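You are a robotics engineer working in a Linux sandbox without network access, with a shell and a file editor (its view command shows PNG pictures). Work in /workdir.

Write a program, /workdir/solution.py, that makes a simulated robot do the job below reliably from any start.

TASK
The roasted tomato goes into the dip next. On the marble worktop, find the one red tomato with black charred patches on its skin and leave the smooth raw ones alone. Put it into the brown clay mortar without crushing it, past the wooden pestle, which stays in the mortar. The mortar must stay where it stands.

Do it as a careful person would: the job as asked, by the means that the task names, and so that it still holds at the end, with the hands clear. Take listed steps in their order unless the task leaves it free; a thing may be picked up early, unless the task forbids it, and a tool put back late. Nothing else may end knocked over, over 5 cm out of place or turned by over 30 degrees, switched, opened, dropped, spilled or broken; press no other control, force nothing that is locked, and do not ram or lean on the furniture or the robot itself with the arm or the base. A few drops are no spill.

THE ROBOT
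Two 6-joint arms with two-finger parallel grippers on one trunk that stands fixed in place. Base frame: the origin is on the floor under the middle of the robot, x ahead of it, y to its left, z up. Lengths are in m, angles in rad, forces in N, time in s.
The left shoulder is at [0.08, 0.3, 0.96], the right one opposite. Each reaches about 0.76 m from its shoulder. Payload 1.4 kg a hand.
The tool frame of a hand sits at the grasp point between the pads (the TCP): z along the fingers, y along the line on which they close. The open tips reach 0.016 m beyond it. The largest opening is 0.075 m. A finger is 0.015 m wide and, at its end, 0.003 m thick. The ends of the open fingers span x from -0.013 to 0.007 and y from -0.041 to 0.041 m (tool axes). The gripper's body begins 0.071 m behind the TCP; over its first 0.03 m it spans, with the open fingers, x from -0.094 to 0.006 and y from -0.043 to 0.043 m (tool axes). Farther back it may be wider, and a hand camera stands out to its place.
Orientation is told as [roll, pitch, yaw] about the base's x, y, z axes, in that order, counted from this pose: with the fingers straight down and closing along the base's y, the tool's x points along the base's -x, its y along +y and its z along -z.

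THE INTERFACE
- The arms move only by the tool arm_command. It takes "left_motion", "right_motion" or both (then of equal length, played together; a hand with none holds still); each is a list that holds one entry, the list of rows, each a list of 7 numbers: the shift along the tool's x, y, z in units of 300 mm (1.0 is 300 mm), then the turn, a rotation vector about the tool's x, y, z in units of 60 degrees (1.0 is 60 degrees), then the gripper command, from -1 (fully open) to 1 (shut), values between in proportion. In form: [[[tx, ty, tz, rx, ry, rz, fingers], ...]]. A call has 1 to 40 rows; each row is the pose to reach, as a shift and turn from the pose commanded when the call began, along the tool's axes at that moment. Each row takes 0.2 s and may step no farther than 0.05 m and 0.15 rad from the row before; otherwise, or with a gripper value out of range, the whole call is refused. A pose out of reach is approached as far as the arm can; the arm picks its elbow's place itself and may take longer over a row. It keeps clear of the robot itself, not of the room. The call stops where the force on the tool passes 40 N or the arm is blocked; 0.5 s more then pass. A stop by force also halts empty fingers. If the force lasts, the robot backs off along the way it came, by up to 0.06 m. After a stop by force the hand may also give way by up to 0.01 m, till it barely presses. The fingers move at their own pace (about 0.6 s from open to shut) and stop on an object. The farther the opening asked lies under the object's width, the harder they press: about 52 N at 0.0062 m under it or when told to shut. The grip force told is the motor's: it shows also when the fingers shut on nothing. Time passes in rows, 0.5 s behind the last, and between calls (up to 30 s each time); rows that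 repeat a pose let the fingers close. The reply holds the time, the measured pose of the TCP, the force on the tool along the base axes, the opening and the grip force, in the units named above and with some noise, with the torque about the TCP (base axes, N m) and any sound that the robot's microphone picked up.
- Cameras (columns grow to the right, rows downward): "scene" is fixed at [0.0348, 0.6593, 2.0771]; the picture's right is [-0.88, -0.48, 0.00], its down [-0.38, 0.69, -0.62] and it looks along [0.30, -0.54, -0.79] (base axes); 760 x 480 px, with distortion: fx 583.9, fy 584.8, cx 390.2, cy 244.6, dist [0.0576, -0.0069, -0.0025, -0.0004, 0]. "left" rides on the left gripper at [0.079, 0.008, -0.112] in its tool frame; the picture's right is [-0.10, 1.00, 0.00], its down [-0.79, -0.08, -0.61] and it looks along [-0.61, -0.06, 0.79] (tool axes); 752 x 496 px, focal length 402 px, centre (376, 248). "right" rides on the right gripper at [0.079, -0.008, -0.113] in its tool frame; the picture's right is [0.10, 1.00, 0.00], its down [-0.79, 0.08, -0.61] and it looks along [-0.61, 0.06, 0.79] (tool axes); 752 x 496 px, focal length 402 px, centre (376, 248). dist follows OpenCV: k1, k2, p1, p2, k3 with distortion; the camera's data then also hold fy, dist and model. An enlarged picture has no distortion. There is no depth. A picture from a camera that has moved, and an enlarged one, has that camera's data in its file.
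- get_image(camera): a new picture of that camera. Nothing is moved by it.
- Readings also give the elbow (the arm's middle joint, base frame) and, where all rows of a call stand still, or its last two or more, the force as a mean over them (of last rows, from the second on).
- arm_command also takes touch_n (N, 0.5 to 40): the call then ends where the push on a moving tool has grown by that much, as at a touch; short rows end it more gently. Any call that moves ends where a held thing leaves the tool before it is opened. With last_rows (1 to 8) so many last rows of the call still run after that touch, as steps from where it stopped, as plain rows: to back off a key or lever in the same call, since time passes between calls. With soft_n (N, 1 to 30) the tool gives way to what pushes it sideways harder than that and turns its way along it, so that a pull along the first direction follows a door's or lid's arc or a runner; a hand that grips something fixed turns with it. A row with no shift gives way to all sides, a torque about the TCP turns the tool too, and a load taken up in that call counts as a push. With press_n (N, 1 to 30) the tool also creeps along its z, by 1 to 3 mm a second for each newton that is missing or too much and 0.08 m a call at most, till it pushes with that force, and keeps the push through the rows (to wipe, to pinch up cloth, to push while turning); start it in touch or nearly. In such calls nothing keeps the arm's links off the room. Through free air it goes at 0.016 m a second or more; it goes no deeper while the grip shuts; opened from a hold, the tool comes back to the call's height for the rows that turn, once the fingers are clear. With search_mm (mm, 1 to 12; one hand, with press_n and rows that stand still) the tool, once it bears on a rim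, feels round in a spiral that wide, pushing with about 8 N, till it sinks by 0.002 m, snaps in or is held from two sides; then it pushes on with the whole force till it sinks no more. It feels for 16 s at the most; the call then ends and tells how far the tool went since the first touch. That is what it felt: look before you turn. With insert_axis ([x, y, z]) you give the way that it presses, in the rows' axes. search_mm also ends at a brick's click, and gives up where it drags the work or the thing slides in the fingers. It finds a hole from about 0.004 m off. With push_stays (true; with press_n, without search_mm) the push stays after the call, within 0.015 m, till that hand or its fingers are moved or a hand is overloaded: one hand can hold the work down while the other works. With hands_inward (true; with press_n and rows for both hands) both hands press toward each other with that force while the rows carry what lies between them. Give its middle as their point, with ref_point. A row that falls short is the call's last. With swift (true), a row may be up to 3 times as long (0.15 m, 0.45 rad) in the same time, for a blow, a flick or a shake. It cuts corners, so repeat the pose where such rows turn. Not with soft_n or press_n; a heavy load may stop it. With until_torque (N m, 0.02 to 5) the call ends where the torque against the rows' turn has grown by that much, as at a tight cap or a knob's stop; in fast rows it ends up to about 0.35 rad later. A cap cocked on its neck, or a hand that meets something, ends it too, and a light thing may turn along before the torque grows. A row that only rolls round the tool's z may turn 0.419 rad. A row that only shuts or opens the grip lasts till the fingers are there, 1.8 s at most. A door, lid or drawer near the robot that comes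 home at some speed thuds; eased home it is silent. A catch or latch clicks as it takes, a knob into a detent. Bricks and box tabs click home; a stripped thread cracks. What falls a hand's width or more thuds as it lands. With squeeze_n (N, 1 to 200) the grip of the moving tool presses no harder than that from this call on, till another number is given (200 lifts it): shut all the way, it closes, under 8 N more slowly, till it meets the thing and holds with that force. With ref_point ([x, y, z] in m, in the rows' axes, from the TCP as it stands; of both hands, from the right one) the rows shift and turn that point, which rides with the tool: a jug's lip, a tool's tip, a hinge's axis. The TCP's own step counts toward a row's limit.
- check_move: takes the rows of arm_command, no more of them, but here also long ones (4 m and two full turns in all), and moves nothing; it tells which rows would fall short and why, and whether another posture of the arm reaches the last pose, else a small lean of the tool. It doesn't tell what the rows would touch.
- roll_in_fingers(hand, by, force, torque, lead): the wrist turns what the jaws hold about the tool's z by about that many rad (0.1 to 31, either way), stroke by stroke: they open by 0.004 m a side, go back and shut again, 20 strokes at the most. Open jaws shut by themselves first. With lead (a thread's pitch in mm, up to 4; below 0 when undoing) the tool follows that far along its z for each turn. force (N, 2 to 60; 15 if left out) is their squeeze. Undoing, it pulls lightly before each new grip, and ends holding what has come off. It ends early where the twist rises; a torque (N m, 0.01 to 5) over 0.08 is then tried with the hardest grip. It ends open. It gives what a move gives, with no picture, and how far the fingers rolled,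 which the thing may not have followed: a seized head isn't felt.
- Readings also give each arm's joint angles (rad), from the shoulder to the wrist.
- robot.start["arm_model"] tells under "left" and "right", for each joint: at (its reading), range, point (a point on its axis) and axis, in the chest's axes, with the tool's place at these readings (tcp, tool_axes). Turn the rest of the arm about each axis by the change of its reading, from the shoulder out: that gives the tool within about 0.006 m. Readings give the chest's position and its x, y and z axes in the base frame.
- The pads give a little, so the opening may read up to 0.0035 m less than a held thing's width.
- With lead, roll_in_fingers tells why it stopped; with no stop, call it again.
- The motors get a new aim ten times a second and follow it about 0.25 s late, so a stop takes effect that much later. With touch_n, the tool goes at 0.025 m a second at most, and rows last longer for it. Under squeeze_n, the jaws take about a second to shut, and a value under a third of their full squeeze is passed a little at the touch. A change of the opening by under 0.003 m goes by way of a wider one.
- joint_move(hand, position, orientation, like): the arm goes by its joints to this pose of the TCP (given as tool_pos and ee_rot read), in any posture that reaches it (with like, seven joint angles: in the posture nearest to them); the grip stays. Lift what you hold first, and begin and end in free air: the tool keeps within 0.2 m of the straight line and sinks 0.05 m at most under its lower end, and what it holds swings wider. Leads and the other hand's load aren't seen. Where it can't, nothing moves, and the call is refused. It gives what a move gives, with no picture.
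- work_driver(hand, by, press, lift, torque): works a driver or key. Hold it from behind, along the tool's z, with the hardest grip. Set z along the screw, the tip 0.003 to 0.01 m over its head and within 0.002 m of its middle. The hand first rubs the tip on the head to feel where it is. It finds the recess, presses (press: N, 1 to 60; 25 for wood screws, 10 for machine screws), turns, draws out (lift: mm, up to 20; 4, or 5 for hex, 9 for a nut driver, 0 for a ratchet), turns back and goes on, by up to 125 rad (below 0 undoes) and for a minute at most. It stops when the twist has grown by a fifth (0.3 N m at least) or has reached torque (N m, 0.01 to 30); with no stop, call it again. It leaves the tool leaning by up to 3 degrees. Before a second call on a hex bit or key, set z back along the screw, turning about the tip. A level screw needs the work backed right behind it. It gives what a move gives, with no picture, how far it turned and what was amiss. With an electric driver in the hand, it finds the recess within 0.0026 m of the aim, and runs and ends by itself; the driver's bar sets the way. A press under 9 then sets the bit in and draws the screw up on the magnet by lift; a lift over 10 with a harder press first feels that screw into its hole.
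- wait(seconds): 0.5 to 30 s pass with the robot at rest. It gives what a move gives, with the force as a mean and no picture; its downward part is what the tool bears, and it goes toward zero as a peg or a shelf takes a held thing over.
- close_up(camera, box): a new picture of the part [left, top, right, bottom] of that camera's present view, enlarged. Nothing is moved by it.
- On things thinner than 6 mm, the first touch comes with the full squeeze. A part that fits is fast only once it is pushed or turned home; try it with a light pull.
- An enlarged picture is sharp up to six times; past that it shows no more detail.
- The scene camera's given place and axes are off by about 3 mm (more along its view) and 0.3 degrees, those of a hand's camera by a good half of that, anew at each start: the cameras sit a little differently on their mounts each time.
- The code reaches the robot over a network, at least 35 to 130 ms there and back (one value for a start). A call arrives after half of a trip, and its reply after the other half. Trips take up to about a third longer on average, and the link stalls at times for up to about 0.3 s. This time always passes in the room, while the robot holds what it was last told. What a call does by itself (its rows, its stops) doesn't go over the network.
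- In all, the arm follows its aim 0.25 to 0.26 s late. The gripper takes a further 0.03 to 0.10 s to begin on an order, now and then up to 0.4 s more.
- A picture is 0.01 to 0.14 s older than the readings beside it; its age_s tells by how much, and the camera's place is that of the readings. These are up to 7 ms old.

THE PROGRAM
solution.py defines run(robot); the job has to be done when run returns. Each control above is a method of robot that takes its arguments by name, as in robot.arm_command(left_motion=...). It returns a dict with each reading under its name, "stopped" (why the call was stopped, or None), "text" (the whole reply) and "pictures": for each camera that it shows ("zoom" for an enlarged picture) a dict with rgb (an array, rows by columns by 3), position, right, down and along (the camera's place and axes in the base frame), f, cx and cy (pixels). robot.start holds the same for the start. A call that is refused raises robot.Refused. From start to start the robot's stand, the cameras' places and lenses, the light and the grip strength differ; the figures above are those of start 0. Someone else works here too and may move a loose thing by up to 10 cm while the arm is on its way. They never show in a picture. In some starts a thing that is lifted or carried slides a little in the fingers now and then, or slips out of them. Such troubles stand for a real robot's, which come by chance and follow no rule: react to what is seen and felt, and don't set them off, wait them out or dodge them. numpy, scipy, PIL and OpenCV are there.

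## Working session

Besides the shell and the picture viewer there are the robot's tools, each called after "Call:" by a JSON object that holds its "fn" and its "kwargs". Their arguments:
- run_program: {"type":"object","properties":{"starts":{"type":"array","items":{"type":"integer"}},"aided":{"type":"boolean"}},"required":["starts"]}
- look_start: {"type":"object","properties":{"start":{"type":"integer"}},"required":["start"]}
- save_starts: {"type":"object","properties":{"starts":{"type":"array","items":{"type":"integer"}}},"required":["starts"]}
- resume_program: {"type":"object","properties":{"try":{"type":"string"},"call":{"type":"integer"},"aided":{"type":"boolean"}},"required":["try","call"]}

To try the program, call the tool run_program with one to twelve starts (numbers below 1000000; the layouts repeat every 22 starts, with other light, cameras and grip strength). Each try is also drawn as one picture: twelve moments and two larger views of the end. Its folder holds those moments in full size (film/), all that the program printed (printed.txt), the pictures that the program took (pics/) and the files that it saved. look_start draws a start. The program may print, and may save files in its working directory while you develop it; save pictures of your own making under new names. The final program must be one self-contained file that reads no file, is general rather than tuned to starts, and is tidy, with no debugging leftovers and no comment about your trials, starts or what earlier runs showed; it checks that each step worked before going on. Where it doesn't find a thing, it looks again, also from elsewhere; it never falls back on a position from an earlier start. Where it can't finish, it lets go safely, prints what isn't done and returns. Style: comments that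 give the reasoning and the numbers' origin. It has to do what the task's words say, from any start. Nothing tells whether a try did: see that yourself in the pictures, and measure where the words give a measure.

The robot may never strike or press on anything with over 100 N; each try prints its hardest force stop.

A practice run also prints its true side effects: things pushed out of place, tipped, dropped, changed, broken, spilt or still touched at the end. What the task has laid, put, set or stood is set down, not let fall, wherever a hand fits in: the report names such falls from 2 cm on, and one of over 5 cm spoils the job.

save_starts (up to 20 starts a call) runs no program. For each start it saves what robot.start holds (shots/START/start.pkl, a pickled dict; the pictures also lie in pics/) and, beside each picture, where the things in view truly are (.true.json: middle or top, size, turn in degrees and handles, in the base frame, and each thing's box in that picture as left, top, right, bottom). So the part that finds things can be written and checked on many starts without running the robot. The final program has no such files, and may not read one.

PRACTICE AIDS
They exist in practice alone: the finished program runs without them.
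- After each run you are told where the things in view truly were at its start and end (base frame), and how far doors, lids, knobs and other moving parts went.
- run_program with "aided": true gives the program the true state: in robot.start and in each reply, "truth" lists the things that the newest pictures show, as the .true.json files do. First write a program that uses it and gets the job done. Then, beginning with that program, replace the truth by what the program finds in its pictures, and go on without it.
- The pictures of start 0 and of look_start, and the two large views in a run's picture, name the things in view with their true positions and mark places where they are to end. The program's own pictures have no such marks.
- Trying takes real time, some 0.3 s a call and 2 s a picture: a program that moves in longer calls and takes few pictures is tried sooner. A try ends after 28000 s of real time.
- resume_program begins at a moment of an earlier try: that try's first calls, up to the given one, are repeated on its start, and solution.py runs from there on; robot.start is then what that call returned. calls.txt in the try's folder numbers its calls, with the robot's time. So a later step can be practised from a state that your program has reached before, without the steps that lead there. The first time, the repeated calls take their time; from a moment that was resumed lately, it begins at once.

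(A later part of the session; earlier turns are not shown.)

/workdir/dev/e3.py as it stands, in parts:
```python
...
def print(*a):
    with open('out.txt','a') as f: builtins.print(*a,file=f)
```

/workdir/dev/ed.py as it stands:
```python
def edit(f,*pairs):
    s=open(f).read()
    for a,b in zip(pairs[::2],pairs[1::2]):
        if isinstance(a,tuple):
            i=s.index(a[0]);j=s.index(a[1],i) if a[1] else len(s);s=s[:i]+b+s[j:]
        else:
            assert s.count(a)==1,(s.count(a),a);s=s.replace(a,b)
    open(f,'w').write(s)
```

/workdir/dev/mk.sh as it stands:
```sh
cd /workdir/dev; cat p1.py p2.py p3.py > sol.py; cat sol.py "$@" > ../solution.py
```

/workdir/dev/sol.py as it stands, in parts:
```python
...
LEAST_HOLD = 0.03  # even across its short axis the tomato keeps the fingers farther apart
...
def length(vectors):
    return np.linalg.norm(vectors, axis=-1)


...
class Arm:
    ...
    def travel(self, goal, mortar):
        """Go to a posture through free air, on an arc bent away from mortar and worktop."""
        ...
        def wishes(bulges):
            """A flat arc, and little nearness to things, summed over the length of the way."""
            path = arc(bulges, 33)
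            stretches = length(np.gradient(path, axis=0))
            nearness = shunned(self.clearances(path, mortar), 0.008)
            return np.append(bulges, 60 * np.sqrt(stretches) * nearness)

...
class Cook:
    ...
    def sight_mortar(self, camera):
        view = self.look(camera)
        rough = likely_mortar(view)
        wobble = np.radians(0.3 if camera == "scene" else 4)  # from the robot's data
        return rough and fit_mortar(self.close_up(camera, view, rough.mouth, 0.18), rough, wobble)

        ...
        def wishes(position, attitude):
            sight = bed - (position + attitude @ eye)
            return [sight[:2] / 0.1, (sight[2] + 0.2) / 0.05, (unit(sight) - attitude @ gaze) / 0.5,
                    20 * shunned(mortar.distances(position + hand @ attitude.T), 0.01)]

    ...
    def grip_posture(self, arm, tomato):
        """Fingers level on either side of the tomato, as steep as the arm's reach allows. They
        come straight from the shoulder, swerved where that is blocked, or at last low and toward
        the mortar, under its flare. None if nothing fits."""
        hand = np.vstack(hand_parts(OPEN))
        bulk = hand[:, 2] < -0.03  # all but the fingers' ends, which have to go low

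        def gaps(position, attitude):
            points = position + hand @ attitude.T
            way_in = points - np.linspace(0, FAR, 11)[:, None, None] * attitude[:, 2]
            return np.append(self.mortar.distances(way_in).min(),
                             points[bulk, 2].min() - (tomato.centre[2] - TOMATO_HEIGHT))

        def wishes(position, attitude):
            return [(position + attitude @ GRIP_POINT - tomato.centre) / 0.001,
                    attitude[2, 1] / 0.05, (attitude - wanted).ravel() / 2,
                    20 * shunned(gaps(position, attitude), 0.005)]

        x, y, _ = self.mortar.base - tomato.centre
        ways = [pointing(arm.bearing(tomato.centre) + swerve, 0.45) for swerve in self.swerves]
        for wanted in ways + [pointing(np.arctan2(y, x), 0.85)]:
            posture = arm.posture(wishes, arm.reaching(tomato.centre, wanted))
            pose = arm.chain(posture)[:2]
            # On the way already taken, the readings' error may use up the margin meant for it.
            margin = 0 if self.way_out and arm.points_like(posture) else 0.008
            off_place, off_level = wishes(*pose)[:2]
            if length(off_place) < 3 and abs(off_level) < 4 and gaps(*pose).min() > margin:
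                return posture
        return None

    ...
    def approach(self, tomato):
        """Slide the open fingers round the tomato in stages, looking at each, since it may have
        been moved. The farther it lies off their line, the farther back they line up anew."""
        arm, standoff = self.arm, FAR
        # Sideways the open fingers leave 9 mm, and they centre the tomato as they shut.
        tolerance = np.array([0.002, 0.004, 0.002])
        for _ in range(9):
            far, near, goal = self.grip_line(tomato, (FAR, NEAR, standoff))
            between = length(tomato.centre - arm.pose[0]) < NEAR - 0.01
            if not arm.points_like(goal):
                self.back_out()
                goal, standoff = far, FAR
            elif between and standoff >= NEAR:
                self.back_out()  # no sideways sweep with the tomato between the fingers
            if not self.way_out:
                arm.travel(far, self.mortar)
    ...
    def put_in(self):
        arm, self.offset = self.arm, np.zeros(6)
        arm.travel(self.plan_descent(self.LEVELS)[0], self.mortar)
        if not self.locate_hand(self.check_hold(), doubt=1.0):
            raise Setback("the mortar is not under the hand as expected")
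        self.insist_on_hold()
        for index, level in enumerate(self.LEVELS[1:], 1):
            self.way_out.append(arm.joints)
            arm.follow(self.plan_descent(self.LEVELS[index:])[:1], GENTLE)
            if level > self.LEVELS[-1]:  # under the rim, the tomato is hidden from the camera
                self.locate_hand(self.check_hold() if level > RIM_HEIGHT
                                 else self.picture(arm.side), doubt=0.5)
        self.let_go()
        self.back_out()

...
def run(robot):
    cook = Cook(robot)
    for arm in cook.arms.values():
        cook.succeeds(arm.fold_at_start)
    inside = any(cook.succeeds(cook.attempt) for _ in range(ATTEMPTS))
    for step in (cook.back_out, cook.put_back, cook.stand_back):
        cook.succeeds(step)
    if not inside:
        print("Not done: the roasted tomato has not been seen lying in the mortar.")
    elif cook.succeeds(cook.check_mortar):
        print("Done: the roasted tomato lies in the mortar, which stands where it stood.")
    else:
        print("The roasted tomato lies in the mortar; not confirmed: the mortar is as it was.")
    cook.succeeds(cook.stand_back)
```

```bash
cd /workdir; ls; ls tries 2>/dev/null | tail -30; grep -rIl -i "crush\|squash\|bruis" --include=*.txt --include=*.json . 2>/dev/null | head; cat dev/dbg.py; cat dev/st.py
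```

```text
dev
pics
runs
shots
solution.py
start0
view


# ---- development wrapper
import pickle as _pk, builtins as _b, traceback as _tb, time as _time
np.set_printoptions(suppress=True, precision=1, linewidth=200)
def _note(*a):
    with open('out.txt','a') as f: _b.print(*a,file=f)
class _Proxy:
    def __init__(s,r): s.r=r;s.start=r.start;s.Refused=r.Refused;s.log=[('start',{},_plain(r.start))]
    def __getattr__(s,n):
        def call(**k):
            rep=getattr(s.r,n)(**k);s.log.append((n,k,_plain(rep)))
            if 'right_tool_pos' in rep:
                h='left' if 'left_motion' in k or k.get('hand')=='left' else 'right'
                _note(len(s.log)-1,n,h,len(k.get(h+'_motion',[[]])[0]),'t',rep['clock'],np.array(rep[h+'_tool_pos'])*1e3,np.degrees(rep[h+'_ee_rot']).round(),'F',np.round(rep[h+'_wrist_force']),rep[h+'_grip_width'],rep['stopped'] or '')
            else: _note(len(s.log)-1,n,k)
            return rep
        return call
def _plain(L):
    d={k:L[k] for k in L if k!='pictures'}
    d['pictures']={c:{k:p[k] for k in p} for c,p in L.get('pictures',{}).items()}
    return d
def _wrap(cls,name,fmt):
    f=getattr(cls,name)
    def g(s,*a,**k):
        t=_time.process_time();r=f(s,*a,**k);_note('   #',name,fmt(s,r),'%.1fs'%(_time.process_time()-t));return r
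    setattr(cls,name,g)
_wrap(Cook,'sight_mortar',lambda s,r: r and (r.base*1e3,round(np.degrees(r.lean)),r.astray*1e3))
_wrap(Cook,'sight_tomato',lambda s,r: r and r.centre*1e3)
_wrap(Cook,'check_hold',lambda s,r: s.held.centre*1e3)
_wrap(Cook,'locate_hand',lambda s,r: (r,s.offset[:3]*1e3,np.degrees(s.offset[3:]),round(np.degrees(s.mortar.lean)),s.mortar.astray*1e3))
_wrap(Cook,'tomato_is_in_mortar',lambda s,r: r)
def _gaps(s,q=None):
    p,R=s.arm.pose if q is None else s.arm.chain(q)[:2];p=p+s.offset[:3];R=turn_by(s.offset[3:])@R
    P=p+np.vstack(hand_parts(s.arm.opening+RELEASE))@R.T;t=(p+R@s.held.centre)[None];m=s.mortar
    return (t[0]-m.base)*1e3,np.array([m.clay_distance(P).min(),m.pestle_distance(P).min(),m.clay_distance(t)[0]-.024,m.pestle_distance(t)[0]-.024])*1e3
_wrap(Cook,'plan_descent',lambda s,r: ('now',*_gaps(s),'next',*_gaps(s,r[0])))
_lg=Cook.let_go
def _let(s): _note('   # let_go',*_gaps(s));_lg(s)
Cook.let_go=_let
_tt=track_tomato
def track_tomato(v,e,w):
    r=_tt(v,e,w);_note('   # track',r and (r.centre*1e3,np.round(r.skin(v),2).tolist()));return r
_run=run
def run(robot):
    p=_Proxy(robot)
    try: _run(p)
    except Exception: _tb.print_exc()
    finally: _pk.dump(p.log,open('log.pkl','wb'))
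import sys,glob,re
for f in sorted(sum([glob.glob(f'/workdir/runs/{p}_*/out.txt') for p in sys.argv[1:]],[])):
    o=[];n=0
    for l in open(f):
        if 'check_hold' in l: o.append((f'{n}t ' if n>1 else '')+'h'+re.sub(r'\s+',',',re.search(r'\[\s*(.*?)\s*\]',l)[1]));n=0
        elif '# track' in l: n+=1; o+=['trackNone'] if 'None' in l else []
        elif 'let_go' in l: o.append('go'+re.sub(r'\s+',' ',l.split('let_go')[1]))
        elif 'False' in l or ('None' in l and 'sight' in l): o.append(l.split()[1]+'!')
        elif 'stopped' in l: o.append('STOP@z'+re.search(r'\[(.*?)\]',l)[1].split()[2])
    print(f.split('/')[3][9:],*o)
```

```bash
cd /workdir; ls runs | head -20; ls runs | tail -5; ls runs/$(ls runs | head -1); grep -rI -o -h -i ".\{60\}\(12 N\|12\.0 N\|bears\|fragile\).\{60\}" --include=*.txt --include=*.json runs shots start0 2>/dev/null | sort | uniq -c | head; cat shots/200/pics/000_scene.true.json 2>/dev/null | head -c 1500; ls shots/200 shots/200/pics
```

```text
003_start24
004_start24
005_start4
005_start6
005_start8
006_start0
006_start12
006_start14
006_start2
006_start25
006_start29
006_start38
006_start9
007_start0
007_start25
007_start28
007_start9
008_start0
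008_start25
008_start38
023_start18
024_start4
025_start18
026_start12
026_start3
calls.txt
film
film.png
log.pkl
pics
printed.txt
solution.py
{"time_s": 0.0, "things": [{"name": "roasted tomato", "centre": [0.5, 0.059, 0.925], "size": [0.058, 0.048, 0.038], "yaw": -90.0, "tilt": 0, "foot_top_z": [0.906, 0.945], "box": [344, 397, 376, 434]}, {"name": "clay mortar", "centre": [0.52, -0.2, 0.981], "size": [0.212, 0.212, 0.162], "yaw": -90.0, "tilt": 0, "foot_top_z": [0.9, 1.062], "box": [239, 191, 368, 318]}, {"name": "side plate", "centre": [0.5, 0.06, 0.91], "size": [0.2, 0.197, 0.02], "yaw": -90.0, "tilt": 0, "foot_top_z": [0.9, 0.92], "box": [296, 358, 424, 482]}, {"name": "spring onion slice", "centre": [0.478, -0.22, 0.946], "size": [0.013, 0.013, 0.009], "yaw": -126.0, "tilt": 18, "foot_top_z": [0.939, 0.953], "box": [326, 258, 334, 266]}, {"name": "roasted shallot piece", "centre": [0.49, -0.234, 0.939], "size": [0.029, 0.011, 0.007], "yaw": -49.0, "tilt": 53, "foot_top_z": [0.929, 0.949], "box": [314, 256, 327, 264]}, {"name": "roasted chilli", "centre": [0.481, -0.217, 0.939], "size": [0.026, 0.011, 0.008], "yaw": -50.0, "tilt": 7, "foot_top_z": [0.934, 0.945], "box": [326, 263, 335, 270]}, {"name": "spring onion slice", "centre": [0.49, -0.213, 0.945], "size": [0.012, 0.012, 0.008], "yaw": -137.0, "tilt": 31, "foot_top_z": [0.937, 0.953], "box": [322, 263, 329, 271]}, {"name": "roasted garlic clove", "centre": [0.474, -0.199, 0.944], "size": [0.02, 0.013, 0.01], "yaw": -108.0, "tilt": 20, "foot_top_z": [0.936, 0.952], "box": [332, 266, 339, 276]}, {"name": "spring onion slice", "centre": [0.478, -0.198, 0.9shots/200:
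pics
start.pkl

shots/200/pics:
000_left.json
000_left.png
000_left.true.json
000_right.json
000_right.png
000_right.true.json
000_scene.json
000_scene.png
000_scene.true.json
```

```bash
cd /workdir/dev; python - <<'E'
from ed import edit
edit('p3.py',
"        for _ in range(9):\n","        for _ in range(12):  # four stages, with room to start over twice\n",
"""            off_place, off_level = wishes(*pose)[:2]
            if length(off_place) < 3""","""            off_place, off_level = wishes(*pose)[:2]  # in mm, and in units of 0.05 rad
            if length(off_place) < 3""")
E
sh mk.sh dbg.py; awk 'length>100' sol.py; python -m pyflakes sol.py 2>&1 | head; grep -n "range(12)\|in units of 0.05" sol.py
```

```text
python3.13: No module named pyflakes
826:            off_place, off_level = wishes(*pose)[:2]  # in mm, and in units of 0.05 rad
846:        for _ in range(12):  # four stages, with room to start over twice
```

Call:
{"fn": "run_program", "kwargs": {"starts": [300,301,302,303,304,305,306,307,308,309,310,311]}}

```text
start 300: the program ran to its end; ended at 56 s after 37 calls; force stops 0; side effects: none; picture: runs/027_start300/film.png
truly, at the start (base frame, m): roasted tomato middle [0.5, 0.059, 0.925], turned -90.0 degrees; clay mortar middle [0.52, -0.2, 0.981], turned -90.0 degrees; side plate middle [0.5, 0.06, 0.91], turned -90.0 degrees; spring onion slice middle [0.478, -0.22, 0.946], turned -126.0 degrees; roasted shallot piece middle [0.49, -0.234, 0.939], turned -49.0 degrees; roasted chilli middle [0.481, -0.217, 0.939], turned -50.0 degrees; spring onion slice middle [0.49, -0.213, 0.945], turned -137.0 degrees; spring onion slice middle [0.501, -0.22, 0.951], turned 153.0 degrees; roasted shallot piece middle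 [0.505, -0.225, 0.937], turned -6.0 degrees; roasted shallot piece middle [0.485, -0.203, 0.937], turned -31.0 degrees; top drawer middle [0.547, -0.4, 0.779], slid to 0.0 (shut 0.0, open 0.475); tongs middle [0.736, 0.285, 0.915], turned 2.0 degrees; wooden pestle middle [0.579, -0.173, 1.058], turned -168.0 degrees
truly, at the end (base frame, m): roasted tomato middle [0.487, -0.217, 0.971], turned -99.0 degrees; clay mortar middle [0.52, -0.2, 0.981], turned -90.0 degrees; roasted garlic clove middle [0.474, -0.199, 0.944], turned -108.0 degrees; spring onion slice middle [0.479, -0.198, 0.949], turned -132.0 degrees; roasted shallot piece middle [0.485, -0.203, 0.937], turned -27.0 degrees; spring onion slice middle [0.486, -0.186, 0.948], turned -169.0 degrees; roasted chilli middle [0.503, -0.21, 0.932], turned -56.0 degrees; roasted chilli middle [0.51, -0.204, 0.927], turned -8.0 degrees; wooden pestle middle [0.579, -0.173, 1.058], turned -168.0 degrees; side plate middle [0.5, 0.06, 0.91], turned -90.0 degrees
truly, parts that move: top drawer slides from 0 (shut) to 475 (open) mm: 0 at the start, 0 to 0 on the way, 0 at the end; kitchen scale tare button slides from 0 (shut) to 2 (open) mm: -0 at the start, -0 to -0 on the way, -0 at the end; second drawer slides from 0 (shut) to 475 (open) mm: 0 at the start, 0 to 0 on the way, 0 at the end
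Done: the roasted tomato lies in the mortar, which stands where it stood.

start 301: the program ran to its end; ended at 57 s after 35 calls; force stops 0; side effects: none; picture: runs/027_start301/film.png
truly, at the start (base frame, m): roasted tomato middle [0.5, 0.059, 0.925], turned -90.0 degrees; clay mortar middle [0.52, -0.2, 0.981], turned -90.0 degrees; side plate middle [0.5, 0.06, 0.91], turned -90.0 degrees; kitchen scale tare button middle [0.634, 0.36, 0.919], slid to -0.0 (shut 0.0, open 0.002); spring onion slice middle [0.528, -0.222, 0.938], turned -105.0 degrees; roasted shallot piece middle [0.546, -0.226, 0.935], turned -5.0 degrees; roasted shallot piece middle [0.498, -0.168, 0.944], turned 56.0 degrees; top drawer middle [0.547, -0.4, 0.779], slid to 0.0 (shut 0.0, open 0.475); tongs middle [0.736, 0.285, 0.915], turned 2.0 degrees; wooden pestle middle [0.579, -0.173, 1.058], turned -168.0 degrees; kitchen scale middle [0.72, 0.415, 0.909], turned -90.0 degrees
truly, at the end (base frame, m): roasted tomato middle [0.487, -0.217, 0.971], turned -99.0 degrees; clay mortar middle [0.52, -0.2, 0.981], turned -90.0 degrees; spring onion slice middle [0.53, -0.232, 0.936], turned -91.0 degrees; roasted shallot piece middle [0.485, -0.167, 0.951], turned 47.0 degrees; spring onion slice middle [0.529, -0.221, 0.937], turned -106.0 degrees; roasted shallot piece middle [0.498, -0.168, 0.943], turned 56.0 degrees; roasted shallot piece middle [0.546, -0.226, 0.935], turned -7.0 degrees; wooden pestle middle [0.579, -0.173, 1.058], turned -167.0 degrees; kitchen scale tare button middle [0.634, 0.36, 0.919], slid to -0.0 (shut 0.0, open 0.002); top drawer middle [0.547, -0.4, 0.779], slid to 0.0 (shut 0.0, open 0.475); side plate middle [0.5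, 0.06, 0.91], turned -90.0 degrees
truly, parts that move: kitchen scale tare button slides from 0 (shut) to 2 (open) mm: -0 at the start, -0 to -0 on the way, -0 at the end; top drawer slides from 0 (shut) to 475 (open) mm: 0 at the start, 0 to 0 on the way, 0 at the end; second drawer slides from 0 (shut) to 475 (open) mm: 0 at the start, 0 to 0 on the way, 0 at the end
Done: the roasted tomato lies in the mortar, which stands where it stood.

start 302: the program ran to its end; ended at 57 s after 37 calls; force stops 0; side effects: none; picture: runs/027_start302/film.png
truly, at the start (base frame, m): roasted tomato middle [0.5, 0.059, 0.925], turned -90.0 degrees; clay mortar middle [0.52, -0.2, 0.981], turned -90.0 degrees; side plate middle [0.5, 0.06, 0.91], turned -90.0 degrees; kitchen scale tare button middle [0.634, 0.36, 0.919], slid to -0.0 (shut 0.0, open 0.002); spring onion slice middle [0.501, -0.22, 0.951], turned 153.0 degrees; roasted shallot piece middle [0.473, -0.182, 0.953], turned -108.0 degrees; spring onion slice middle [0.486, -0.186, 0.948], turned -168.0 degrees; roasted garlic clove middle [0.494, -0.19, 0.939], turned -131.0 degrees; spring onion slice middle [0.528, -0.222, 0.938], turned -105.0 degrees; roasted shallot piece middle [0.485, -0.167, 0.951], turned 48.0 degrees; roasted shallot piece middle [0.546, -0.226, 0.935], turned -5.0 degrees; top drawer middle [0.547, -0.4, 0.779], slid to 0.0 (shut 0.0, open 0.475); roasted shallot piece middle [0.498, -0.168, 0.944], turned 56.0 degrees; tongs middle [0.736, 0.285, 0.915], turned 2.0 degrees; kitchen scale middle [0.72, 0.415, 0.909], turned -90.0 degrees
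truly, at the end (base frame, m): roasted tomato middle [0.488, -0.218, 0.972], turned -102.0 degrees; clay mortar middle [0.52, -0.2, 0.981], turned -90.0 degrees; roasted shallot piece middle [0.472, -0.182, 0.953], turned -107.0 degrees; spring onion slice middle [0.486, -0.186, 0.949], turned -167.0 degrees; spring onion slice middle [0.53, -0.233, 0.937], turned -90.0 degrees; roasted shallot piece middle [0.485, -0.167, 0.951], turned 48.0 degrees; spring onion slice middle [0.529, -0.221, 0.938], turned -104.0 degrees; roasted garlic clove middle [0.53, -0.217, 0.928], turned 43.0 degrees; roasted shallot piece middle [0.498, -0.168, 0.944], turned 56.0 degrees; roasted shallot piece middle [0.546, -0.226, 0.935], turned -5.0 degrees; wooden pestle middle [0.579, -0.173, 1.058], turned -167.0 degrees; kitchen scale tare button middle [0.634, 0.36, 0.919], slid to -0.0 (shut 0.0, open 0.002)
truly, parts that move: kitchen scale tare button slides from 0 (shut) to 2 (open) mm: -0 at the start, -0 to -0 on the way, -0 at the end; top drawer slides from 0 (shut) to 475 (open) mm: 0 at the start, 0 to 0 on the way, 0 at the end; second drawer slides from 0 (shut) to 475 (open) mm: 0 at the start, 0 to 0 on the way, 0 at the end
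Done: the roasted tomato lies in the mortar, which stands where it stood.

start 303: the program ran to its end; ended at 55 s after 35 calls; force stops 0; side effects: none; picture: runs/027_start303/film.png
truly, at the start (base frame, m): roasted tomato middle [0.5, 0.059, 0.925], turned -90.0 degrees; clay mortar middle [0.52, -0.2, 0.981], turned -90.0 degrees; side plate middle [0.5, 0.06, 0.91], turned -90.0 degrees; kitchen scale tare button middle [0.634, 0.36, 0.919], slid to -0.0 (shut 0.0, open 0.002); spring onion slice middle [0.501, -0.22, 0.951], turned 153.0 degrees; roasted shallot piece middle [0.505, -0.225, 0.937], turned -6.0 degrees; roasted shallot piece middle [0.473, -0.182, 0.953], turned -108.0 degrees; spring onion slice middle [0.486, -0.186, 0.948], turned -168.0 degrees; roasted garlic clove middle [0.494, -0.19, 0.939], turned -131.0 degrees; spring onion slice middle [0.528, -0.222, 0.938], turned -105.0 degrees; roasted shallot piece middle [0.485, -0.167, 0.951], turned 48.0 degrees; roasted shallot piece middle [0.546, -0.226, 0.935], turned -5.0 degrees; top drawer middle [0.547, -0.4, 0.779], slid to 0.0 (shut 0.0, open 0.475); roasted shallot piece middle [0.498, -0.168, 0.944], turned 56.0 degrees; tongs middle [0.736, 0.285, 0.915], turned 2.0 degrees; wooden pestle middle [0.579, -0.173, 1.058], turned -168.0 degrees
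truly, at the end (base frame, m): roasted tomato middle [0.487, -0.217, 0.971], turned -103.0 degrees; clay mortar middle [0.52, -0.2, 0.981], turned -90.0 degrees; roasted shallot piece middle [0.473, -0.182, 0.953], turned -107.0 degrees; roasted shallot piece middle [0.507, -0.222, 0.937], turned -6.0 degrees; spring onion slice middle [0.53, -0.233, 0.936], turned -89.0 degrees; roasted shallot piece middle [0.485, -0.167, 0.951], turned 47.0 degrees; spring onion slice middle [0.529, -0.221, 0.938], turned -105.0 degrees; roasted garlic clove middle [0.531, -0.216, 0.928], turned 43.0 degrees; roasted shallot piece middle [0.498, -0.168, 0.944], turned 56.0 degrees; roasted shallot piece middle [0.546, -0.226, 0.935], turned -6.0 degrees; wooden pestle middle [0.579, -0.173, 1.058], turned -168.0 degrees; kitchen scale tare button middle [0.634, 0.36, 0.919], slid to -0.0 (shut 0.0, open 0.002)
truly, parts that move: kitchen scale tare button slides from 0 (shut) to 2 (open) mm: -0 at the start, -0 to -0 on the way, -0 at the end; top drawer slides from 0 (shut) to 475 (open) mm: 0 at the start, 0 to 0 on the way, 0 at the end; second drawer slides from 0 (shut) to 475 (open) mm: 0 at the start, 0 to 0 on the way, 0 at the end
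Done: the roasted tomato lies in the mortar, which stands where it stood.

start 304: the program ran to its end; ended at 56 s after 35 calls; force stops 0; side effects: none; picture: runs/027_start304/film.png
truly, at the start (base frame, m): roasted tomato middle [0.5, 0.059, 0.925], turned -90.0 degrees; clay mortar middle [0.52, -0.2, 0.981], turned -90.0 degrees; side plate middle [0.5, 0.06, 0.91], turned -90.0 degrees; kitchen scale tare button middle [0.634, 0.36, 0.919], slid to -0.0 (shut 0.0, open 0.002); roasted shallot piece middle [0.546, -0.226, 0.935], turned -5.0 degrees; top drawer middle [0.547, -0.4, 0.779], slid to 0.0 (shut 0.0, open 0.475); roasted shallot piece middle [0.498, -0.168, 0.944], turned 56.0 degrees; tongs middle [0.736, 0.285, 0.915], turned 2.0 degrees; kitchen scale middle [0.72, 0.415, 0.909], turned -90.0 degrees; wooden pestle middle [0.579, -0.173, 1.058], turned -168.0 degrees
truly, at the end (base frame, m): roasted tomato middle [0.491, -0.222, 0.97], turned -94.0 degrees; clay mortar middle [0.52, -0.2, 0.981], turned -90.0 degrees; roasted shallot piece middle [0.485, -0.167, 0.951], turned 48.0 degrees; roasted shallot piece middle [0.498, -0.168, 0.944], turned 56.0 degrees; roasted shallot piece middle [0.546, -0.226, 0.935], turned -5.0 degrees; kitchen scale tare button middle [0.634, 0.36, 0.919], slid to -0.0 (shut 0.0, open 0.002); wooden pestle middle [0.579, -0.173, 1.058], turned -167.0 degrees; top drawer middle [0.547, -0.4, 0.779], slid to 0.0 (shut 0.0, open 0.475); side plate middle [0.5, 0.06, 0.91], turned -90.0 degrees
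truly, parts that move: kitchen scale tare button slides from 0 (shut) to 2 (open) mm: -0 at the start, -0 to -0 on the way, -0 at the end; top drawer slides from 0 (shut) to 475 (open) mm: 0 at the start, 0 to 0 on the way, 0 at the end; second drawer slides from 0 (shut) to 475 (open) mm: 0 at the start, 0 to 0 on the way, 0 at the end
Done: the roasted tomato lies in the mortar, which stands where it stood.

start 305: the program ran to its end; ended at 58 s after 37 calls; force stops 0; side effects: none; picture: runs/027_start305/film.png
truly, at the start (base frame, m): roasted tomato middle [0.5, 0.059, 0.925], turned -90.0 degrees; clay mortar middle [0.52, -0.2, 0.981], turned -90.0 degrees; side plate middle [0.5, 0.06, 0.91], turned -90.0 degrees; kitchen scale tare button middle [0.634, 0.36, 0.919], slid to -0.0 (shut 0.0, open 0.002); spring onion slice middle [0.531, -0.233, 0.937], turned -93.0 degrees; spring onion slice middle [0.528, -0.222, 0.938], turned -105.0 degrees; roasted shallot piece middle [0.546, -0.226, 0.935], turned -5.0 degrees; roasted shallot piece middle [0.498, -0.168, 0.944], turned 56.0 degrees; top drawer middle [0.547, -0.4, 0.779], slid to 0.0 (shut 0.0, open 0.475); tongs middle [0.736, 0.285, 0.915], turned 2.0 degrees; wooden pestle middle [0.579, -0.173, 1.058], turned -168.0 degrees; kitchen scale middle [0.72, 0.415, 0.909], turned -90.0 degrees
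truly, at the end (base frame, m): roasted tomato middle [0.487, -0.217, 0.971], turned -98.0 degrees; clay mortar middle [0.52, -0.2, 0.981], turned -90.0 degrees; roasted shallot piece middle [0.532, -0.24, 0.934], turned 12.0 degrees; roasted shallot piece middle [0.525, -0.233, 0.93], turned -15.0 degrees; spring onion slice middle [0.53, -0.233, 0.937], turned -92.0 degrees; spring onion slice middle [0.528, -0.222, 0.938], turned -105.0 degrees; roasted shallot piece middle [0.485, -0.167, 0.951], turned 48.0 degrees; roasted shallot piece middle [0.498, -0.168, 0.943], turned 56.0 degrees; roasted shallot piece middle [0.546, -0.226, 0.935], turned -6.0 degrees; wooden pestle middle [0.579, -0.173, 1.058], turned -167.0 degrees; kitchen scale tare button middle [0.634, 0.36, 0.919], slid to -0.0 (shut 0.0, open 0.002); top drawer middle [0.547, -0.4, 0.779], slid to 0.0 (shut 0.0, open 0.475); side plate middle [0.5, 0.06, 0.91], turned -90.0 degrees
truly, parts that move: kitchen scale tare button slides from 0 (shut) to 2 (open) mm: -0 at the start, -0 to -0 on the way, -0 at the end; top drawer slides from 0 (shut) to 475 (open) mm: 0 at the start, 0 to 0 on the way, 0 at the end; second drawer slides from 0 (shut) to 475 (open) mm: 0 at the start, 0 to 0 on the way, 0 at the end
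Done: the roasted tomato lies in the mortar, which stands where it stood.

start 306: the program ran to its end; ended at 57 s after 35 calls; force stops 0; side effects: none; picture: runs/027_start306/film.png
truly, at the start (base frame, m): roasted tomato middle [0.5, 0.059, 0.925], turned -90.0 degrees; clay mortar middle [0.52, -0.2, 0.981], turned -90.0 degrees; side plate middle [0.5, 0.06, 0.91], turned -90.0 degrees; spring onion slice middle [0.478, -0.22, 0.946], turned -126.0 degrees; roasted shallot piece middle [0.49, -0.234, 0.939], turned -49.0 degrees; spring onion slice middle [0.49, -0.213, 0.945], turned -137.0 degrees; spring onion slice middle [0.501, -0.22, 0.951], turned 153.0 degrees; roasted shallot piece middle [0.505, -0.225, 0.937], turned -6.0 degrees; top drawer middle [0.547, -0.4, 0.779], slid to 0.0 (shut 0.0, open 0.475); wooden pestle middle [0.579, -0.173, 1.058], turned -168.0 degrees; tongs middle [0.736, 0.285, 0.915], turned 2.0 degrees
truly, at the end (base frame, m): roasted tomato middle [0.487, -0.217, 0.971], turned -100.0 degrees; clay mortar middle [0.52, -0.2, 0.981], turned -90.0 degrees; wooden pestle middle [0.579, -0.173, 1.058], turned -167.0 degrees; side plate middle [0.5, 0.06, 0.91], turned -90.0 degrees
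truly, parts that move: top drawer slides from 0 (shut) to 475 (open) mm: 0 at the start, 0 to 0 on the way, 0 at the end; kitchen scale tare button slides from 0 (shut) to 2 (open) mm: -0 at the start, -0 to -0 on the way, -0 at the end; second drawer slides from 0 (shut) to 475 (open) mm: 0 at the start, 0 to 0 on the way, 0 at the end
Done: the roasted tomato lies in the mortar, which stands where it stood.

start 307: the program ran to its end; ended at 58 s after 35 calls; force stops 0; side effects: none; picture: runs/027_start307/film.png
truly, at the start (base frame, m): roasted tomato middle [0.5, 0.059, 0.925], turned -90.0 degrees; clay mortar middle [0.52, -0.2, 0.981], turned -90.0 degrees; side plate middle [0.5, 0.06, 0.91], turned -90.0 degrees; kitchen scale tare button middle [0.634, 0.36, 0.919], slid to -0.0 (shut 0.0, open 0.002); top drawer middle [0.547, -0.4, 0.779], slid to 0.0 (shut 0.0, open 0.475); tongs middle [0.736, 0.285, 0.915], turned 2.0 degrees; kitchen scale middle [0.72, 0.415, 0.909], turned -90.0 degrees; spoon middle [0.69, 0.175, 0.909], turned -2.0 degrees; wooden pestle middle [0.579, -0.173, 1.058], turned -168.0 degrees
truly, at the end (base frame, m): roasted tomato middle [0.486, -0.216, 0.972], turned -102.0 degrees; clay mortar middle [0.52, -0.2, 0.981], turned -90.0 degrees; kitchen scale tare button middle [0.634, 0.36, 0.919], slid to -0.0 (shut 0.0, open 0.002); wooden pestle middle [0.579, -0.173, 1.058], turned -167.0 degrees; top drawer middle [0.547, -0.4, 0.779], slid to 0.0 (shut 0.0, open 0.475); side plate middle [0.5, 0.06, 0.91], turned -90.0 degrees
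truly, parts that move: kitchen scale tare button slides from 0 (shut) to 2 (open) mm: -0 at the start, -0 to -0 on the way, -0 at the end; top drawer slides from 0 (shut) to 475 (open) mm: 0 at the start, 0 to 0 on the way, 0 at the end; second drawer slides from 0 (shut) to 475 (open) mm: 0 at the start, 0 to 0 on the way, 0 at the end
Done: the roasted tomato lies in the mortar, which stands where it stood.

start 308: the program ran to its end; ended at 62 s after 39 calls; force stops 0; side effects: none; picture: runs/027_start308/film.png
truly, at the start (base frame, m): roasted tomato middle [0.55, 0.059, 0.925], turned -90.0 degrees; clay mortar middle [0.57, -0.2, 0.981], turned -90.0 degrees; top drawer middle [0.597, -0.4, 0.779], slid to 0.0 (shut 0.0, open 0.475); side plate middle [0.55, 0.06, 0.91], turned -90.0 degrees; wooden pestle middle [0.629, -0.173, 1.058], turned -168.0 degrees; kitchen scale tare button middle [0.684, 0.36, 0.919], slid to -0.0 (shut 0.0, open 0.002); second drawer middle [0.597, -0.4, 0.635], slid to 0.0 (shut 0.0, open 0.475); left cupboard door middle [0.399, 0.199, 0.51], turned to 0.0 degrees (shut 0.0, open 108.0)
truly, at the end (base frame, m): roasted tomato middle [0.542, -0.223, 0.97], turned -94.0 degrees; clay mortar middle [0.57, -0.2, 0.981], turned -90.0 degrees; wooden pestle middle [0.629, -0.173, 1.058], turned -168.0 degrees; kitchen scale tare button middle [0.684, 0.36, 0.919], slid to -0.0 (shut 0.0, open 0.002); top drawer middle [0.597, -0.4, 0.779], slid to 0.0 (shut 0.0, open 0.475)
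truly, parts that move: top drawer slides from 0 (shut) to 475 (open) mm: 0 at the start, 0 to 0 on the way, 0 at the end; kitchen scale tare button slides from 0 (shut) to 2 (open) mm: -0 at the start, -0 to -0 on the way, -0 at the end; second drawer slides from 0 (shut) to 475 (open) mm: 0 at the start, 0 to 0 on the way, 0 at the end; left cupboard door turns from 0 (shut) to 108 (open) degrees: 0 at the start, 0 to 0 on the way, 0 at the end
Done: the roasted tomato lies in the mortar, which stands where it stood.

start 309: the program ran to its end; ended at 56 s after 37 calls; force stops 0; side effects: none; picture: runs/027_start309/film.png
truly, at the start (base frame, m): roasted tomato middle [0.5, 0.009, 0.925], turned -90.0 degrees; clay mortar middle [0.52, -0.25, 0.981], turned -90.0 degrees; kitchen scale tare button middle [0.634, 0.31, 0.919], slid to -0.0 (shut 0.0, open 0.002); roasted shallot piece middle [0.546, -0.276, 0.935], turned -5.0 degrees; side plate middle [0.5, 0.01, 0.91], turned -90.0 degrees; top drawer middle [0.547, -0.45, 0.779], slid to 0.0 (shut 0.0, open 0.475); wooden pestle middle [0.579, -0.223, 1.058], turned -168.0 degrees; kitchen scale middle [0.72, 0.365, 0.909], turned -90.0 degrees; tongs middle [0.736, 0.235, 0.915], turned 2.0 degrees
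truly, at the end (base frame, m): roasted tomato middle [0.487, -0.267, 0.971], turned -99.0 degrees; clay mortar middle [0.52, -0.25, 0.981], turned -90.0 degrees; roasted shallot piece middle [0.498, -0.218, 0.944], turned 56.0 degrees; roasted shallot piece middle [0.546, -0.276, 0.935], turned -6.0 degrees; wooden pestle middle [0.579, -0.223, 1.058], turned -167.0 degrees; top drawer middle [0.547, -0.45, 0.779], slid to 0.0 (shut 0.0, open 0.475); kitchen scale tare button middle [0.634, 0.31, 0.919], slid to -0.0 (shut 0.0, open 0.002)
truly, parts that move: kitchen scale tare button slides from 0 (shut) to 2 (open) mm: -0 at the start, -0 to -0 on the way, -0 at the end; top drawer slides from 0 (shut) to 475 (open) mm: 0 at the start, 0 to 0 on the way, 0 at the end; second drawer slides from 0 (shut) to 475 (open) mm: 0 at the start, 0 to 0 on the way, 0 at the end
Done: the roasted tomato lies in the mortar, which stands where it stood.

start 310: the program ran to its end; ended at 58 s after 37 calls; force stops 0; side effects: none; picture: runs/027_start310/film.png
truly, at the start (base frame, m): roasted tomato middle [0.5, 0.059, 0.925], turned -90.0 degrees; clay mortar middle [0.52, -0.2, 0.981], turned -90.0 degrees; side plate middle [0.5, 0.06, 0.91], turned -90.0 degrees; kitchen scale tare button middle [0.634, 0.36, 0.919], slid to -0.0 (shut 0.0, open 0.002); top drawer middle [0.547, -0.4, 0.779], slid to 0.0 (shut 0.0, open 0.475); tongs middle [0.736, 0.285, 0.915], turned 2.0 degrees; wooden pestle middle [0.579, -0.173, 1.058], turned -168.0 degrees; kitchen scale middle [0.72, 0.415, 0.909], turned -90.0 degrees
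truly, at the end (base frame, m): roasted tomato middle [0.488, -0.218, 0.971], turned -97.0 degrees; clay mortar middle [0.52, -0.2, 0.981], turned -90.0 degrees; wooden pestle middle [0.579, -0.173, 1.058], turned -167.0 degrees; kitchen scale tare button middle [0.634, 0.36, 0.919], slid to -0.0 (shut 0.0, open 0.002); top drawer middle [0.547, -0.4, 0.779], slid to 0.0 (shut 0.0, open 0.475); side plate middle [0.5, 0.06, 0.91], turned -90.0 degrees
truly, parts that move: kitchen scale tare button slides from 0 (shut) to 2 (open) mm: -0 at the start, -0 to -0 on the way, -0 at the end; top drawer slides from 0 (shut) to 475 (open) mm: 0 at the start, 0 to 0 on the way, 0 at the end; second drawer slides from 0 (shut) to 475 (open) mm: 0 at the start, 0 to 0 on the way, 0 at the end
Done: the roasted tomato lies in the mortar, which stands where it stood.

start 311: the program ran to its end; ended at 63 s after 40 calls; force stops 0; side effects: none; picture: runs/027_start311/film.png
truly, at the start (base frame, m): roasted tomato middle [0.55, 0.059, 0.925], turned -90.0 degrees; clay mortar middle [0.57, -0.2, 0.981], turned -90.0 degrees; top drawer middle [0.597, -0.4, 0.779], slid to 0.0 (shut 0.0, open 0.475); side plate middle [0.55, 0.06, 0.91], turned -90.0 degrees; wooden pestle middle [0.629, -0.173, 1.058], turned -168.0 degrees; second drawer middle [0.597, -0.4, 0.635], slid to 0.0 (shut 0.0, open 0.475); left cupboard door middle [0.399, 0.199, 0.51], turned to 0.0 degrees (shut 0.0, open 108.0)
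truly, at the end (base frame, m): roasted tomato middle [0.544, -0.225, 0.969], turned -90.0 degrees; clay mortar middle [0.57, -0.2, 0.981], turned -90.0 degrees; wooden pestle middle [0.629, -0.173, 1.058], turned -168.0 degrees
truly, parts that move: top drawer slides from 0 (shut) to 475 (open) mm: 0 at the start, 0 to 0 on the way, 0 at the end; second drawer slides from 0 (shut) to 475 (open) mm: 0 at the start, 0 to 0 on the way, 0 at the end; left cupboard door turns from 0 (shut) to 108 (open) degrees: 0 at the start, 0 to 0 on the way, 0 at the end; kitchen scale tare button slides from 0 (shut) to 2 (open) mm: -0 at the start, -0 to -0 on the way, -0 at the end
Done: the roasted tomato lies in the mortar, which stands where it stood.
```

```bash
cd /workdir/dev; python st.py 027; cat ../runs/027_start311/out.txt
```

```text
300 7t h-3.8,1.9,3.4 h-4.2,1.3,3.3 h-4.3,1.8,4. h-4.3,1.6,4.5 go [-30.6 -19.1 76. ] [2.5 8.9 3.3 4.1] 
301 6t h-3.7,-3.6,3.3 h-3.1,-4.2,3.6 h-4.2,-4.1,4. h-4.6,-3.5,5.2 go [-27.1 -18.4 77.3] [5. 7.6 6.9 0.6] 
302 7t h-3.5,0.2,4.1 h-3.4,-0.5,4.2 h-2.5,-1.,4.6 h-3.2,-0.5,5.3 go [-28.6 -17.4 78.2] [ 5.1 8.3 6.6 -0.2] 
303 6t h-5.1,-1.5,1.7 h-5.,-2.4,1.6 h-5.5,-1.5,2. h-5.9,-1.4,2.7 go [-29.2 -17.8 76.9] [2.9 6.2 5.4 0.2] 
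304 6t h-3.3,-1.9,3.7 h-3.1,-2.,3.7 h-3.8,-2.,4.2 h-3.9,-1.6,4.8 go [-27.5 -19.4 77.6] [4.5 7.7 6.2 1.4] 
305 7t h-3.,-0.2,3.7 h-3.,-0.6,3.8 h-3.,-0.3,4.4 h-3.,-1.9,5. go [-29.9 -19.2 76.2] [4. 7.9 4. 2.5] 
306 6t h-4.5,-0.3,1.2 h-4.1,-0.7,0.6 h-3.9,-0.2,1. h-3.8,-0.,1.1 go [-28.2 -16.8 76.2] [3.5 6.7 6.5 1.6] 
307 6t h-4.4,1.6,2.6 h-2.5,0.3,5. h-2.7,-0.5,5.3 h-2.2,-0.3,5.2 go [-29.8 -17.8 77.5] [5.8 8.6 5.2 2.2] 
308 7t h-2.1,-1.1,3.4 h-2.2,-1.5,3.2 h-2.4,-1.1,3.4 h-2.8,0.2,4.7 go [-24.5 -20.9 80.7] [ 3.9 13.3 8.5 3.4] 
309 7t h-1.8,-0.3,4.1 h-2.2,-0.7,4.1 h-2.2,-0.2,4.7 h-2.7,0.6,5. go [-31. -17.7 76.2] [3.9 7.6 3.8 2.6] 
310 7t h-3.8,-0.1,3.9 h-3.5,-0.6,3.9 h-3.3,0.2,4.3 h-3.7,0.4,5.9 go [-29.8 -18.1 78.5] [4.8 9.6 5.3 1.8] 
311 7t h-3.6,3.1,2.3 h-2.2,-0.3,4.1 h-2.1,0.2,3.9 h-2.2,0.,5.2 go [-23.1 -23.9 81.6] [ 2.4 13.3 7.9 3.7] 
1 arm_command right 7 t 2.0 [ 262.2 -301.6 1019. ] [-1. -2.  0.] F [ 2. -0. -2.] 0.075 
2 joint_move right 0 t 3.3 [ 289.4 -411.4 1085.6] [ -2. -71. -25.] F [2. 2. 2.] 0.075 
3 arm_command left 7 t 5.3 [ 261.1  298.1 1018.8] [-0. -1. -1.] F [-0.  0. -2.] 0.075 
4 joint_move left 0 t 6.6 [ 290.4  413.3 1088.6] [  1. -72.  26.] F [ 2. -1.  3.] 0.075 
5 arm_command right 1 t 7.4 [ 289.  -411.8 1085.5] [ -0. -71. -26.] F [1. 0. 2.] 0.075 
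6 get_image {'camera': 'scene'}
7 close_up {'camera': 'scene', 'box': [211, 143, 420, 353]}
   # sight_mortar (array([ 565.4, -196.2,  900. ]), 24, array([0.4, 0.7, 0. ])) 1.4s
8 get_image {'camera': 'scene'}
9 close_up {'camera': 'scene', 'box': [275, 368, 394, 480]}
   # track (array([548.7,  59.6, 923.3]), [0.65, 0.2])
   # sight_tomato [548.8  58.6 922. ] 0.4s
10 arm_command right 29 t 16.1 [ 497.3   20.6 1004.9] [  0. -37.  36.] F [4. 2. 2.] 0.075 
11 get_image {'camera': 'right'}
   # track (array([554. ,  49. , 911.7]), [0.86, 0.05])
12 arm_command right 7 t 18.5 [524.8  27.8 956.7] [ -0. -35.  35.] F [-13.  -7.  -4.] 0.075 
13 get_image {'camera': 'right'}
   # track (array([555.1,  50.6, 914. ]), [0.86, 0.06])
14 arm_command right 6 t 20.6 [542.7  43.4 924.6] [  0. -35.  35.] F [-5. -4. -0.] 0.075 
15 get_image {'camera': 'right'}
   # track (array([556.1,  57.3, 916.2]), [0.89, 0.06])
16 arm_command right 2 t 21.9 [556.7  55.4 917.9] [ -0. -38.  36.] F [-8. -6. -2.] 0.075 
17 get_image {'camera': 'right'}
   # track (array([553.4,  58.5, 918.9]), [0.89, 0.07])
18 arm_command right 2 t 23.3 [556.   55.3 918.3] [ -0. -38.  36.] F [-1. -3. -1.] 0.075 
19 get_image {'camera': 'right'}
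   # track (array([553.2,  58.5, 918.6]), [0.89, 0.06])
20 arm_command right 7 t 27.5 [549.5  54.1 918.6] [ -0. -37.  36.] F [2. 1. 1.] 0.0487 
21 get_image {'camera': 'right'}
   # track (array([551.1,  59.2, 918.9]), [0.87, 0.08])
   # check_hold [-3.6  3.1  2.3] 0.3s
22 arm_command right 13 t 31.0 [502.   20.1 988.8] [ -0. -36.  36.] F [6. 3. 1.] 0.0487 
23 get_image {'camera': 'right'}
   # track (array([505.5,  22.3, 986.8]), [0.9, 0.06])
   # check_hold [-2.2 -0.3  4.1] 0.3s
   # plan_descent ('now', array([-59.8, 218.5,  86.8]), array([ 58. , 142. , 113.6, 172.6]), 'next', array([-24. , -12.1, 220. ]), array([66.3, 74.1, 64. , 63.2])) 0.2s
24 arm_command right 17 t 35.7 [ 536.9 -209.1 1120.9] [ -4. -40.  20.] F [-1. -1. -2.] 0.0487 
25 get_image {'camera': 'right'}
   # track (array([ 540.8, -207.7, 1119.2]), [0.91, 0.05])
   # check_hold [-2.1  0.2  3.9] 0.1s
   # locate_hand (np.True_, array([-9.7,  5.5, 11.5]), array([ 2.6, -2.9,  0.2]), 23, array([-1.5,  7.5,  0. ])) 0.2s
   # plan_descent ('now', array([-34.2,  -5.9, 230.9]), array([70.5, 89. , 66.9, 75. ]), 'next', array([-17.8, -16.4, 165. ]), array([36.7, 42.2, 40.6, 32.3])) 0.1s
26 arm_command right 10 t 38.9 [ 551.2 -219.2 1051. ] [ -8. -29.  26.] F [3. 2. 2.] 0.0487 
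27 get_image {'camera': 'right'}
   # track (array([ 555.5, -217.9, 1047.5]), [0.93, 0.05])
   # check_hold [-2.2  0.   5.2] 0.3s
   # locate_hand (np.True_, array([-9.2,  6.2,  7.7]), array([ 3.3, -3.2,  0.3]), 23, array([-1.6,  7.5,  0. ])) 0.2s
   # plan_descent ('now', array([-18.9, -15.3, 155.5]), array([32.4, 39.8, 39.6, 27.8]), 'next', array([-15.8, -18.6, 125. ]), array([16.6, 21.8, 30.5, 12.6])) 0.2s
28 arm_command right 5 t 41.1 [ 552.1 -222.7 1019.2] [-10. -23.  27.] F [-1.  0.  0.] 0.0487 
29 get_image {'camera': 'right'}
   # locate_hand (np.True_, array([-7.1,  4.2,  5.3]), array([ 3.9, -3.8,  0.2]), 24, array([-1.6,  7.5,  0. ])) 0.2s
   # plan_descent ('now', array([-16.1, -21. , 121. ]), array([12.9, 20.5, 27.2, 12.5]), 'next', array([-14.7, -19.3, 105.1]), array([ 9.4, 12.9, 24. ,  3.9])) 0.1s
30 arm_command right 2 t 42.7 [ 552.1 -221.1 1002. ] [-10. -20.  29.] F [7. 1. 3.] 0.0487 
31 get_image {'camera': 'right'}
   # locate_hand (np.True_, array([-7.1,  4.2,  4. ]), array([ 4.1, -3.7,  0.3]), 24, array([-1.6,  7.6,  0. ])) 0.2s
   # plan_descent ('now', array([-16.4, -19.3, 102.3]), array([ 8.1, 13.4, 22.1,  4. ]), 'next', array([-17.5, -20.5,  78.5]), array([ 5.7,  6.8, 12.8, -3.2])) 0.1s
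32 arm_command right 4 t 44.4 [ 545.7 -225.7  981.6] [-10. -16.  32.] F [-5. -0. -1.] 0.0487 
   # let_go [-23.1 -23.9  81.6] [ 2.4 13.3  7.9  3.7]
33 arm_command right 7 t 46.4 [ 547.9 -224.8  979.1] [-10. -16.  32.] F [-3. -1. -0.] 0.0588 
34 arm_command right 20 t 51.0 [ 537.3 -208.5 1122.2] [ -4. -40.  20.] F [-3.  0. -3.] 0.0588 
35 get_image {'camera': 'right'}
36 arm_command right 26 t 57.0 [ 573.6 -220.8 1110.3] [  30.    4. -107.] F [4. 0. 5.] 0.0748 
37 get_image {'camera': 'right'}
   # tomato_is_in_mortar True 0.3s
38 arm_command right 23 t 62.6 [ 287.9 -411.2 1085.2] [  0. -71. -26.] F [1. 1. 2.] 0.0748 
39 get_image {'camera': 'scene'}
40 close_up {'camera': 'scene', 'box': [211, 143, 420, 353]}
   # sight_mortar (array([ 565.9, -195.6,  900. ]), 24, array([0.6, 0.6, 0. ])) 1.2s
```

View /workdir/runs/027_start311/film.png

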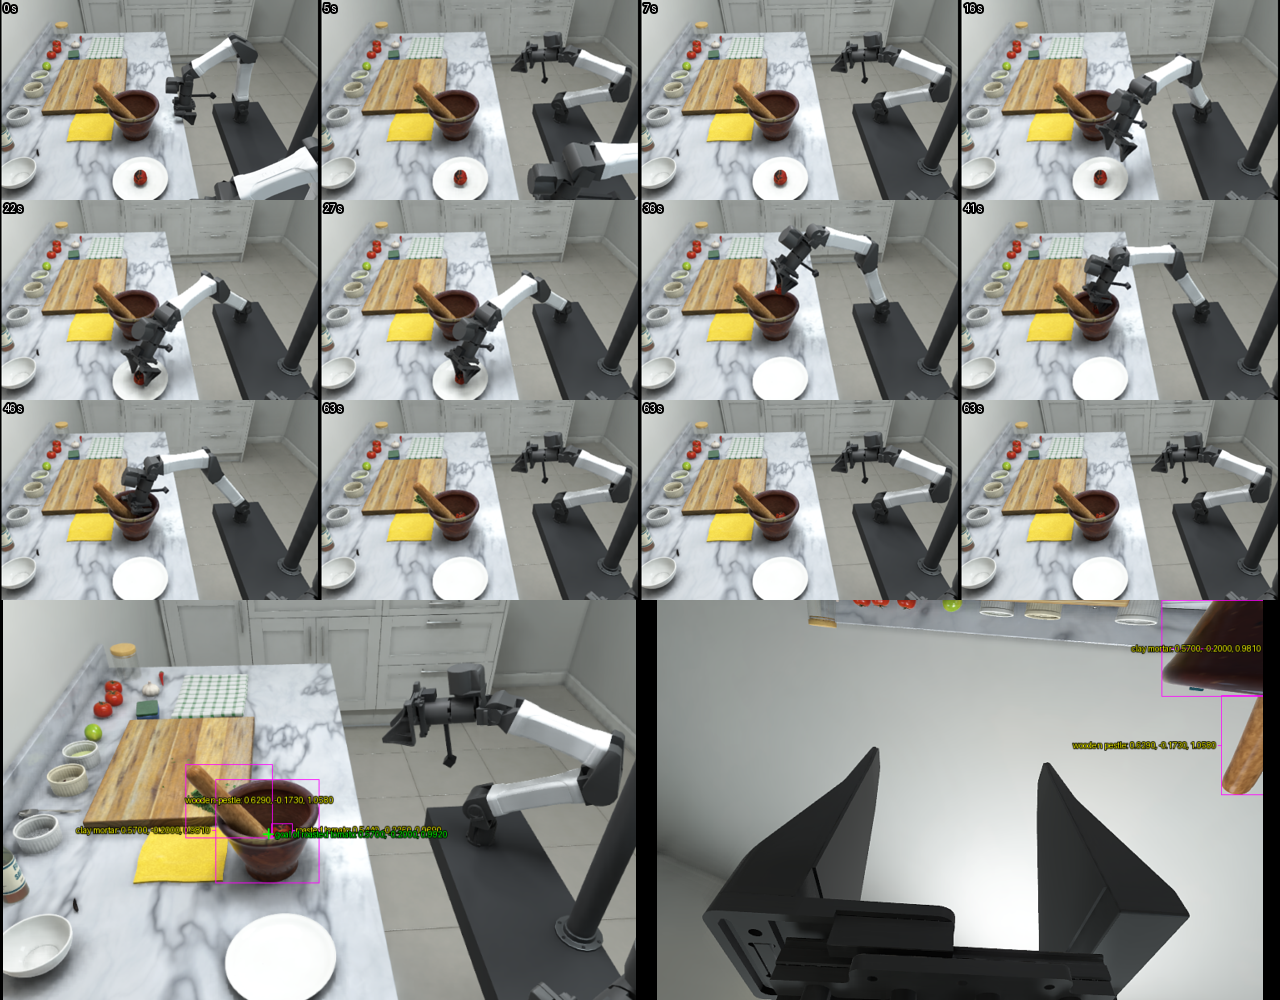

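```bash
cd /workdir/dev; cp p3.py p3_before_relook.py; python - <<'E'
from ed import edit
edit('p3.py',
"""        arm, self.offset = self.arm, np.zeros(6)
        arm.travel(self.plan_descent""","""        arm, self.offset = self.arm, np.zeros(6)
        # The arm now hides part of the mortar, so this look only counts if it shows a clear shift.
        seen = self.sight_mortar("scene")
        if seen and length(seen.base - self.mortar.base) > 0.015:
            self.mortar = seen
        arm.travel(self.plan_descent""",
"""    if not inside:
        print("Not done: the roasted tomato has not been seen lying in the mortar.")
""","""    if cook.held and cook.arm.opening > LEAST_HOLD:
        print("Not done: the roasted tomato is still held; there was no safe way to set it down.")
    elif not inside:
        print("Not done: the roasted tomato has not been seen lying in the mortar.")
""")
E
sh mk.sh dbg.py; awk 'length>100' sol.py; python - <<'E'
import ast,re
s=open('/workdir/dev/sol.py').read();t=ast.parse(s)
names=set()
for n in ast.walk(t):
    if isinstance(n,(ast.FunctionDef,ast.ClassDef)): names.add(n.name)
    if isinstance(n,ast.Name) and isinstance(n.ctx,ast.Store): names.add(n.id)
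    if isinstance(n,ast.Attribute) and isinstance(n.ctx,ast.Store): names.add(n.attr)
    if isinstance(n,ast.alias): names.add(n.asname or n.name)
loads={n.id for n in ast.walk(t) if isinstance(n,ast.Name) and isinstance(n.ctx,ast.Load)}|{n.attr for n in ast.walk(t) if isinstance(n,ast.Attribute) and isinstance(n.ctx,ast.Load)}
print(names-loads)
for f in ast.walk(t):
    if isinstance(f,ast.FunctionDef):
        st={n.id for n in ast.walk(f) if isinstance(n,ast.Name) and isinstance(n.ctx,ast.Store)}|{a.arg for a in f.args.args}
        ld={n.id for n in ast.walk(f) if isinstance(n,ast.Name) and isinstance(n.ctx,ast.Load)}
        if st-ld-{'_','self'}: print(f.name,st-ld-{'_','self'})
E
```

```text
{'run', '_', '__init__'}
cues {'eye'}
```

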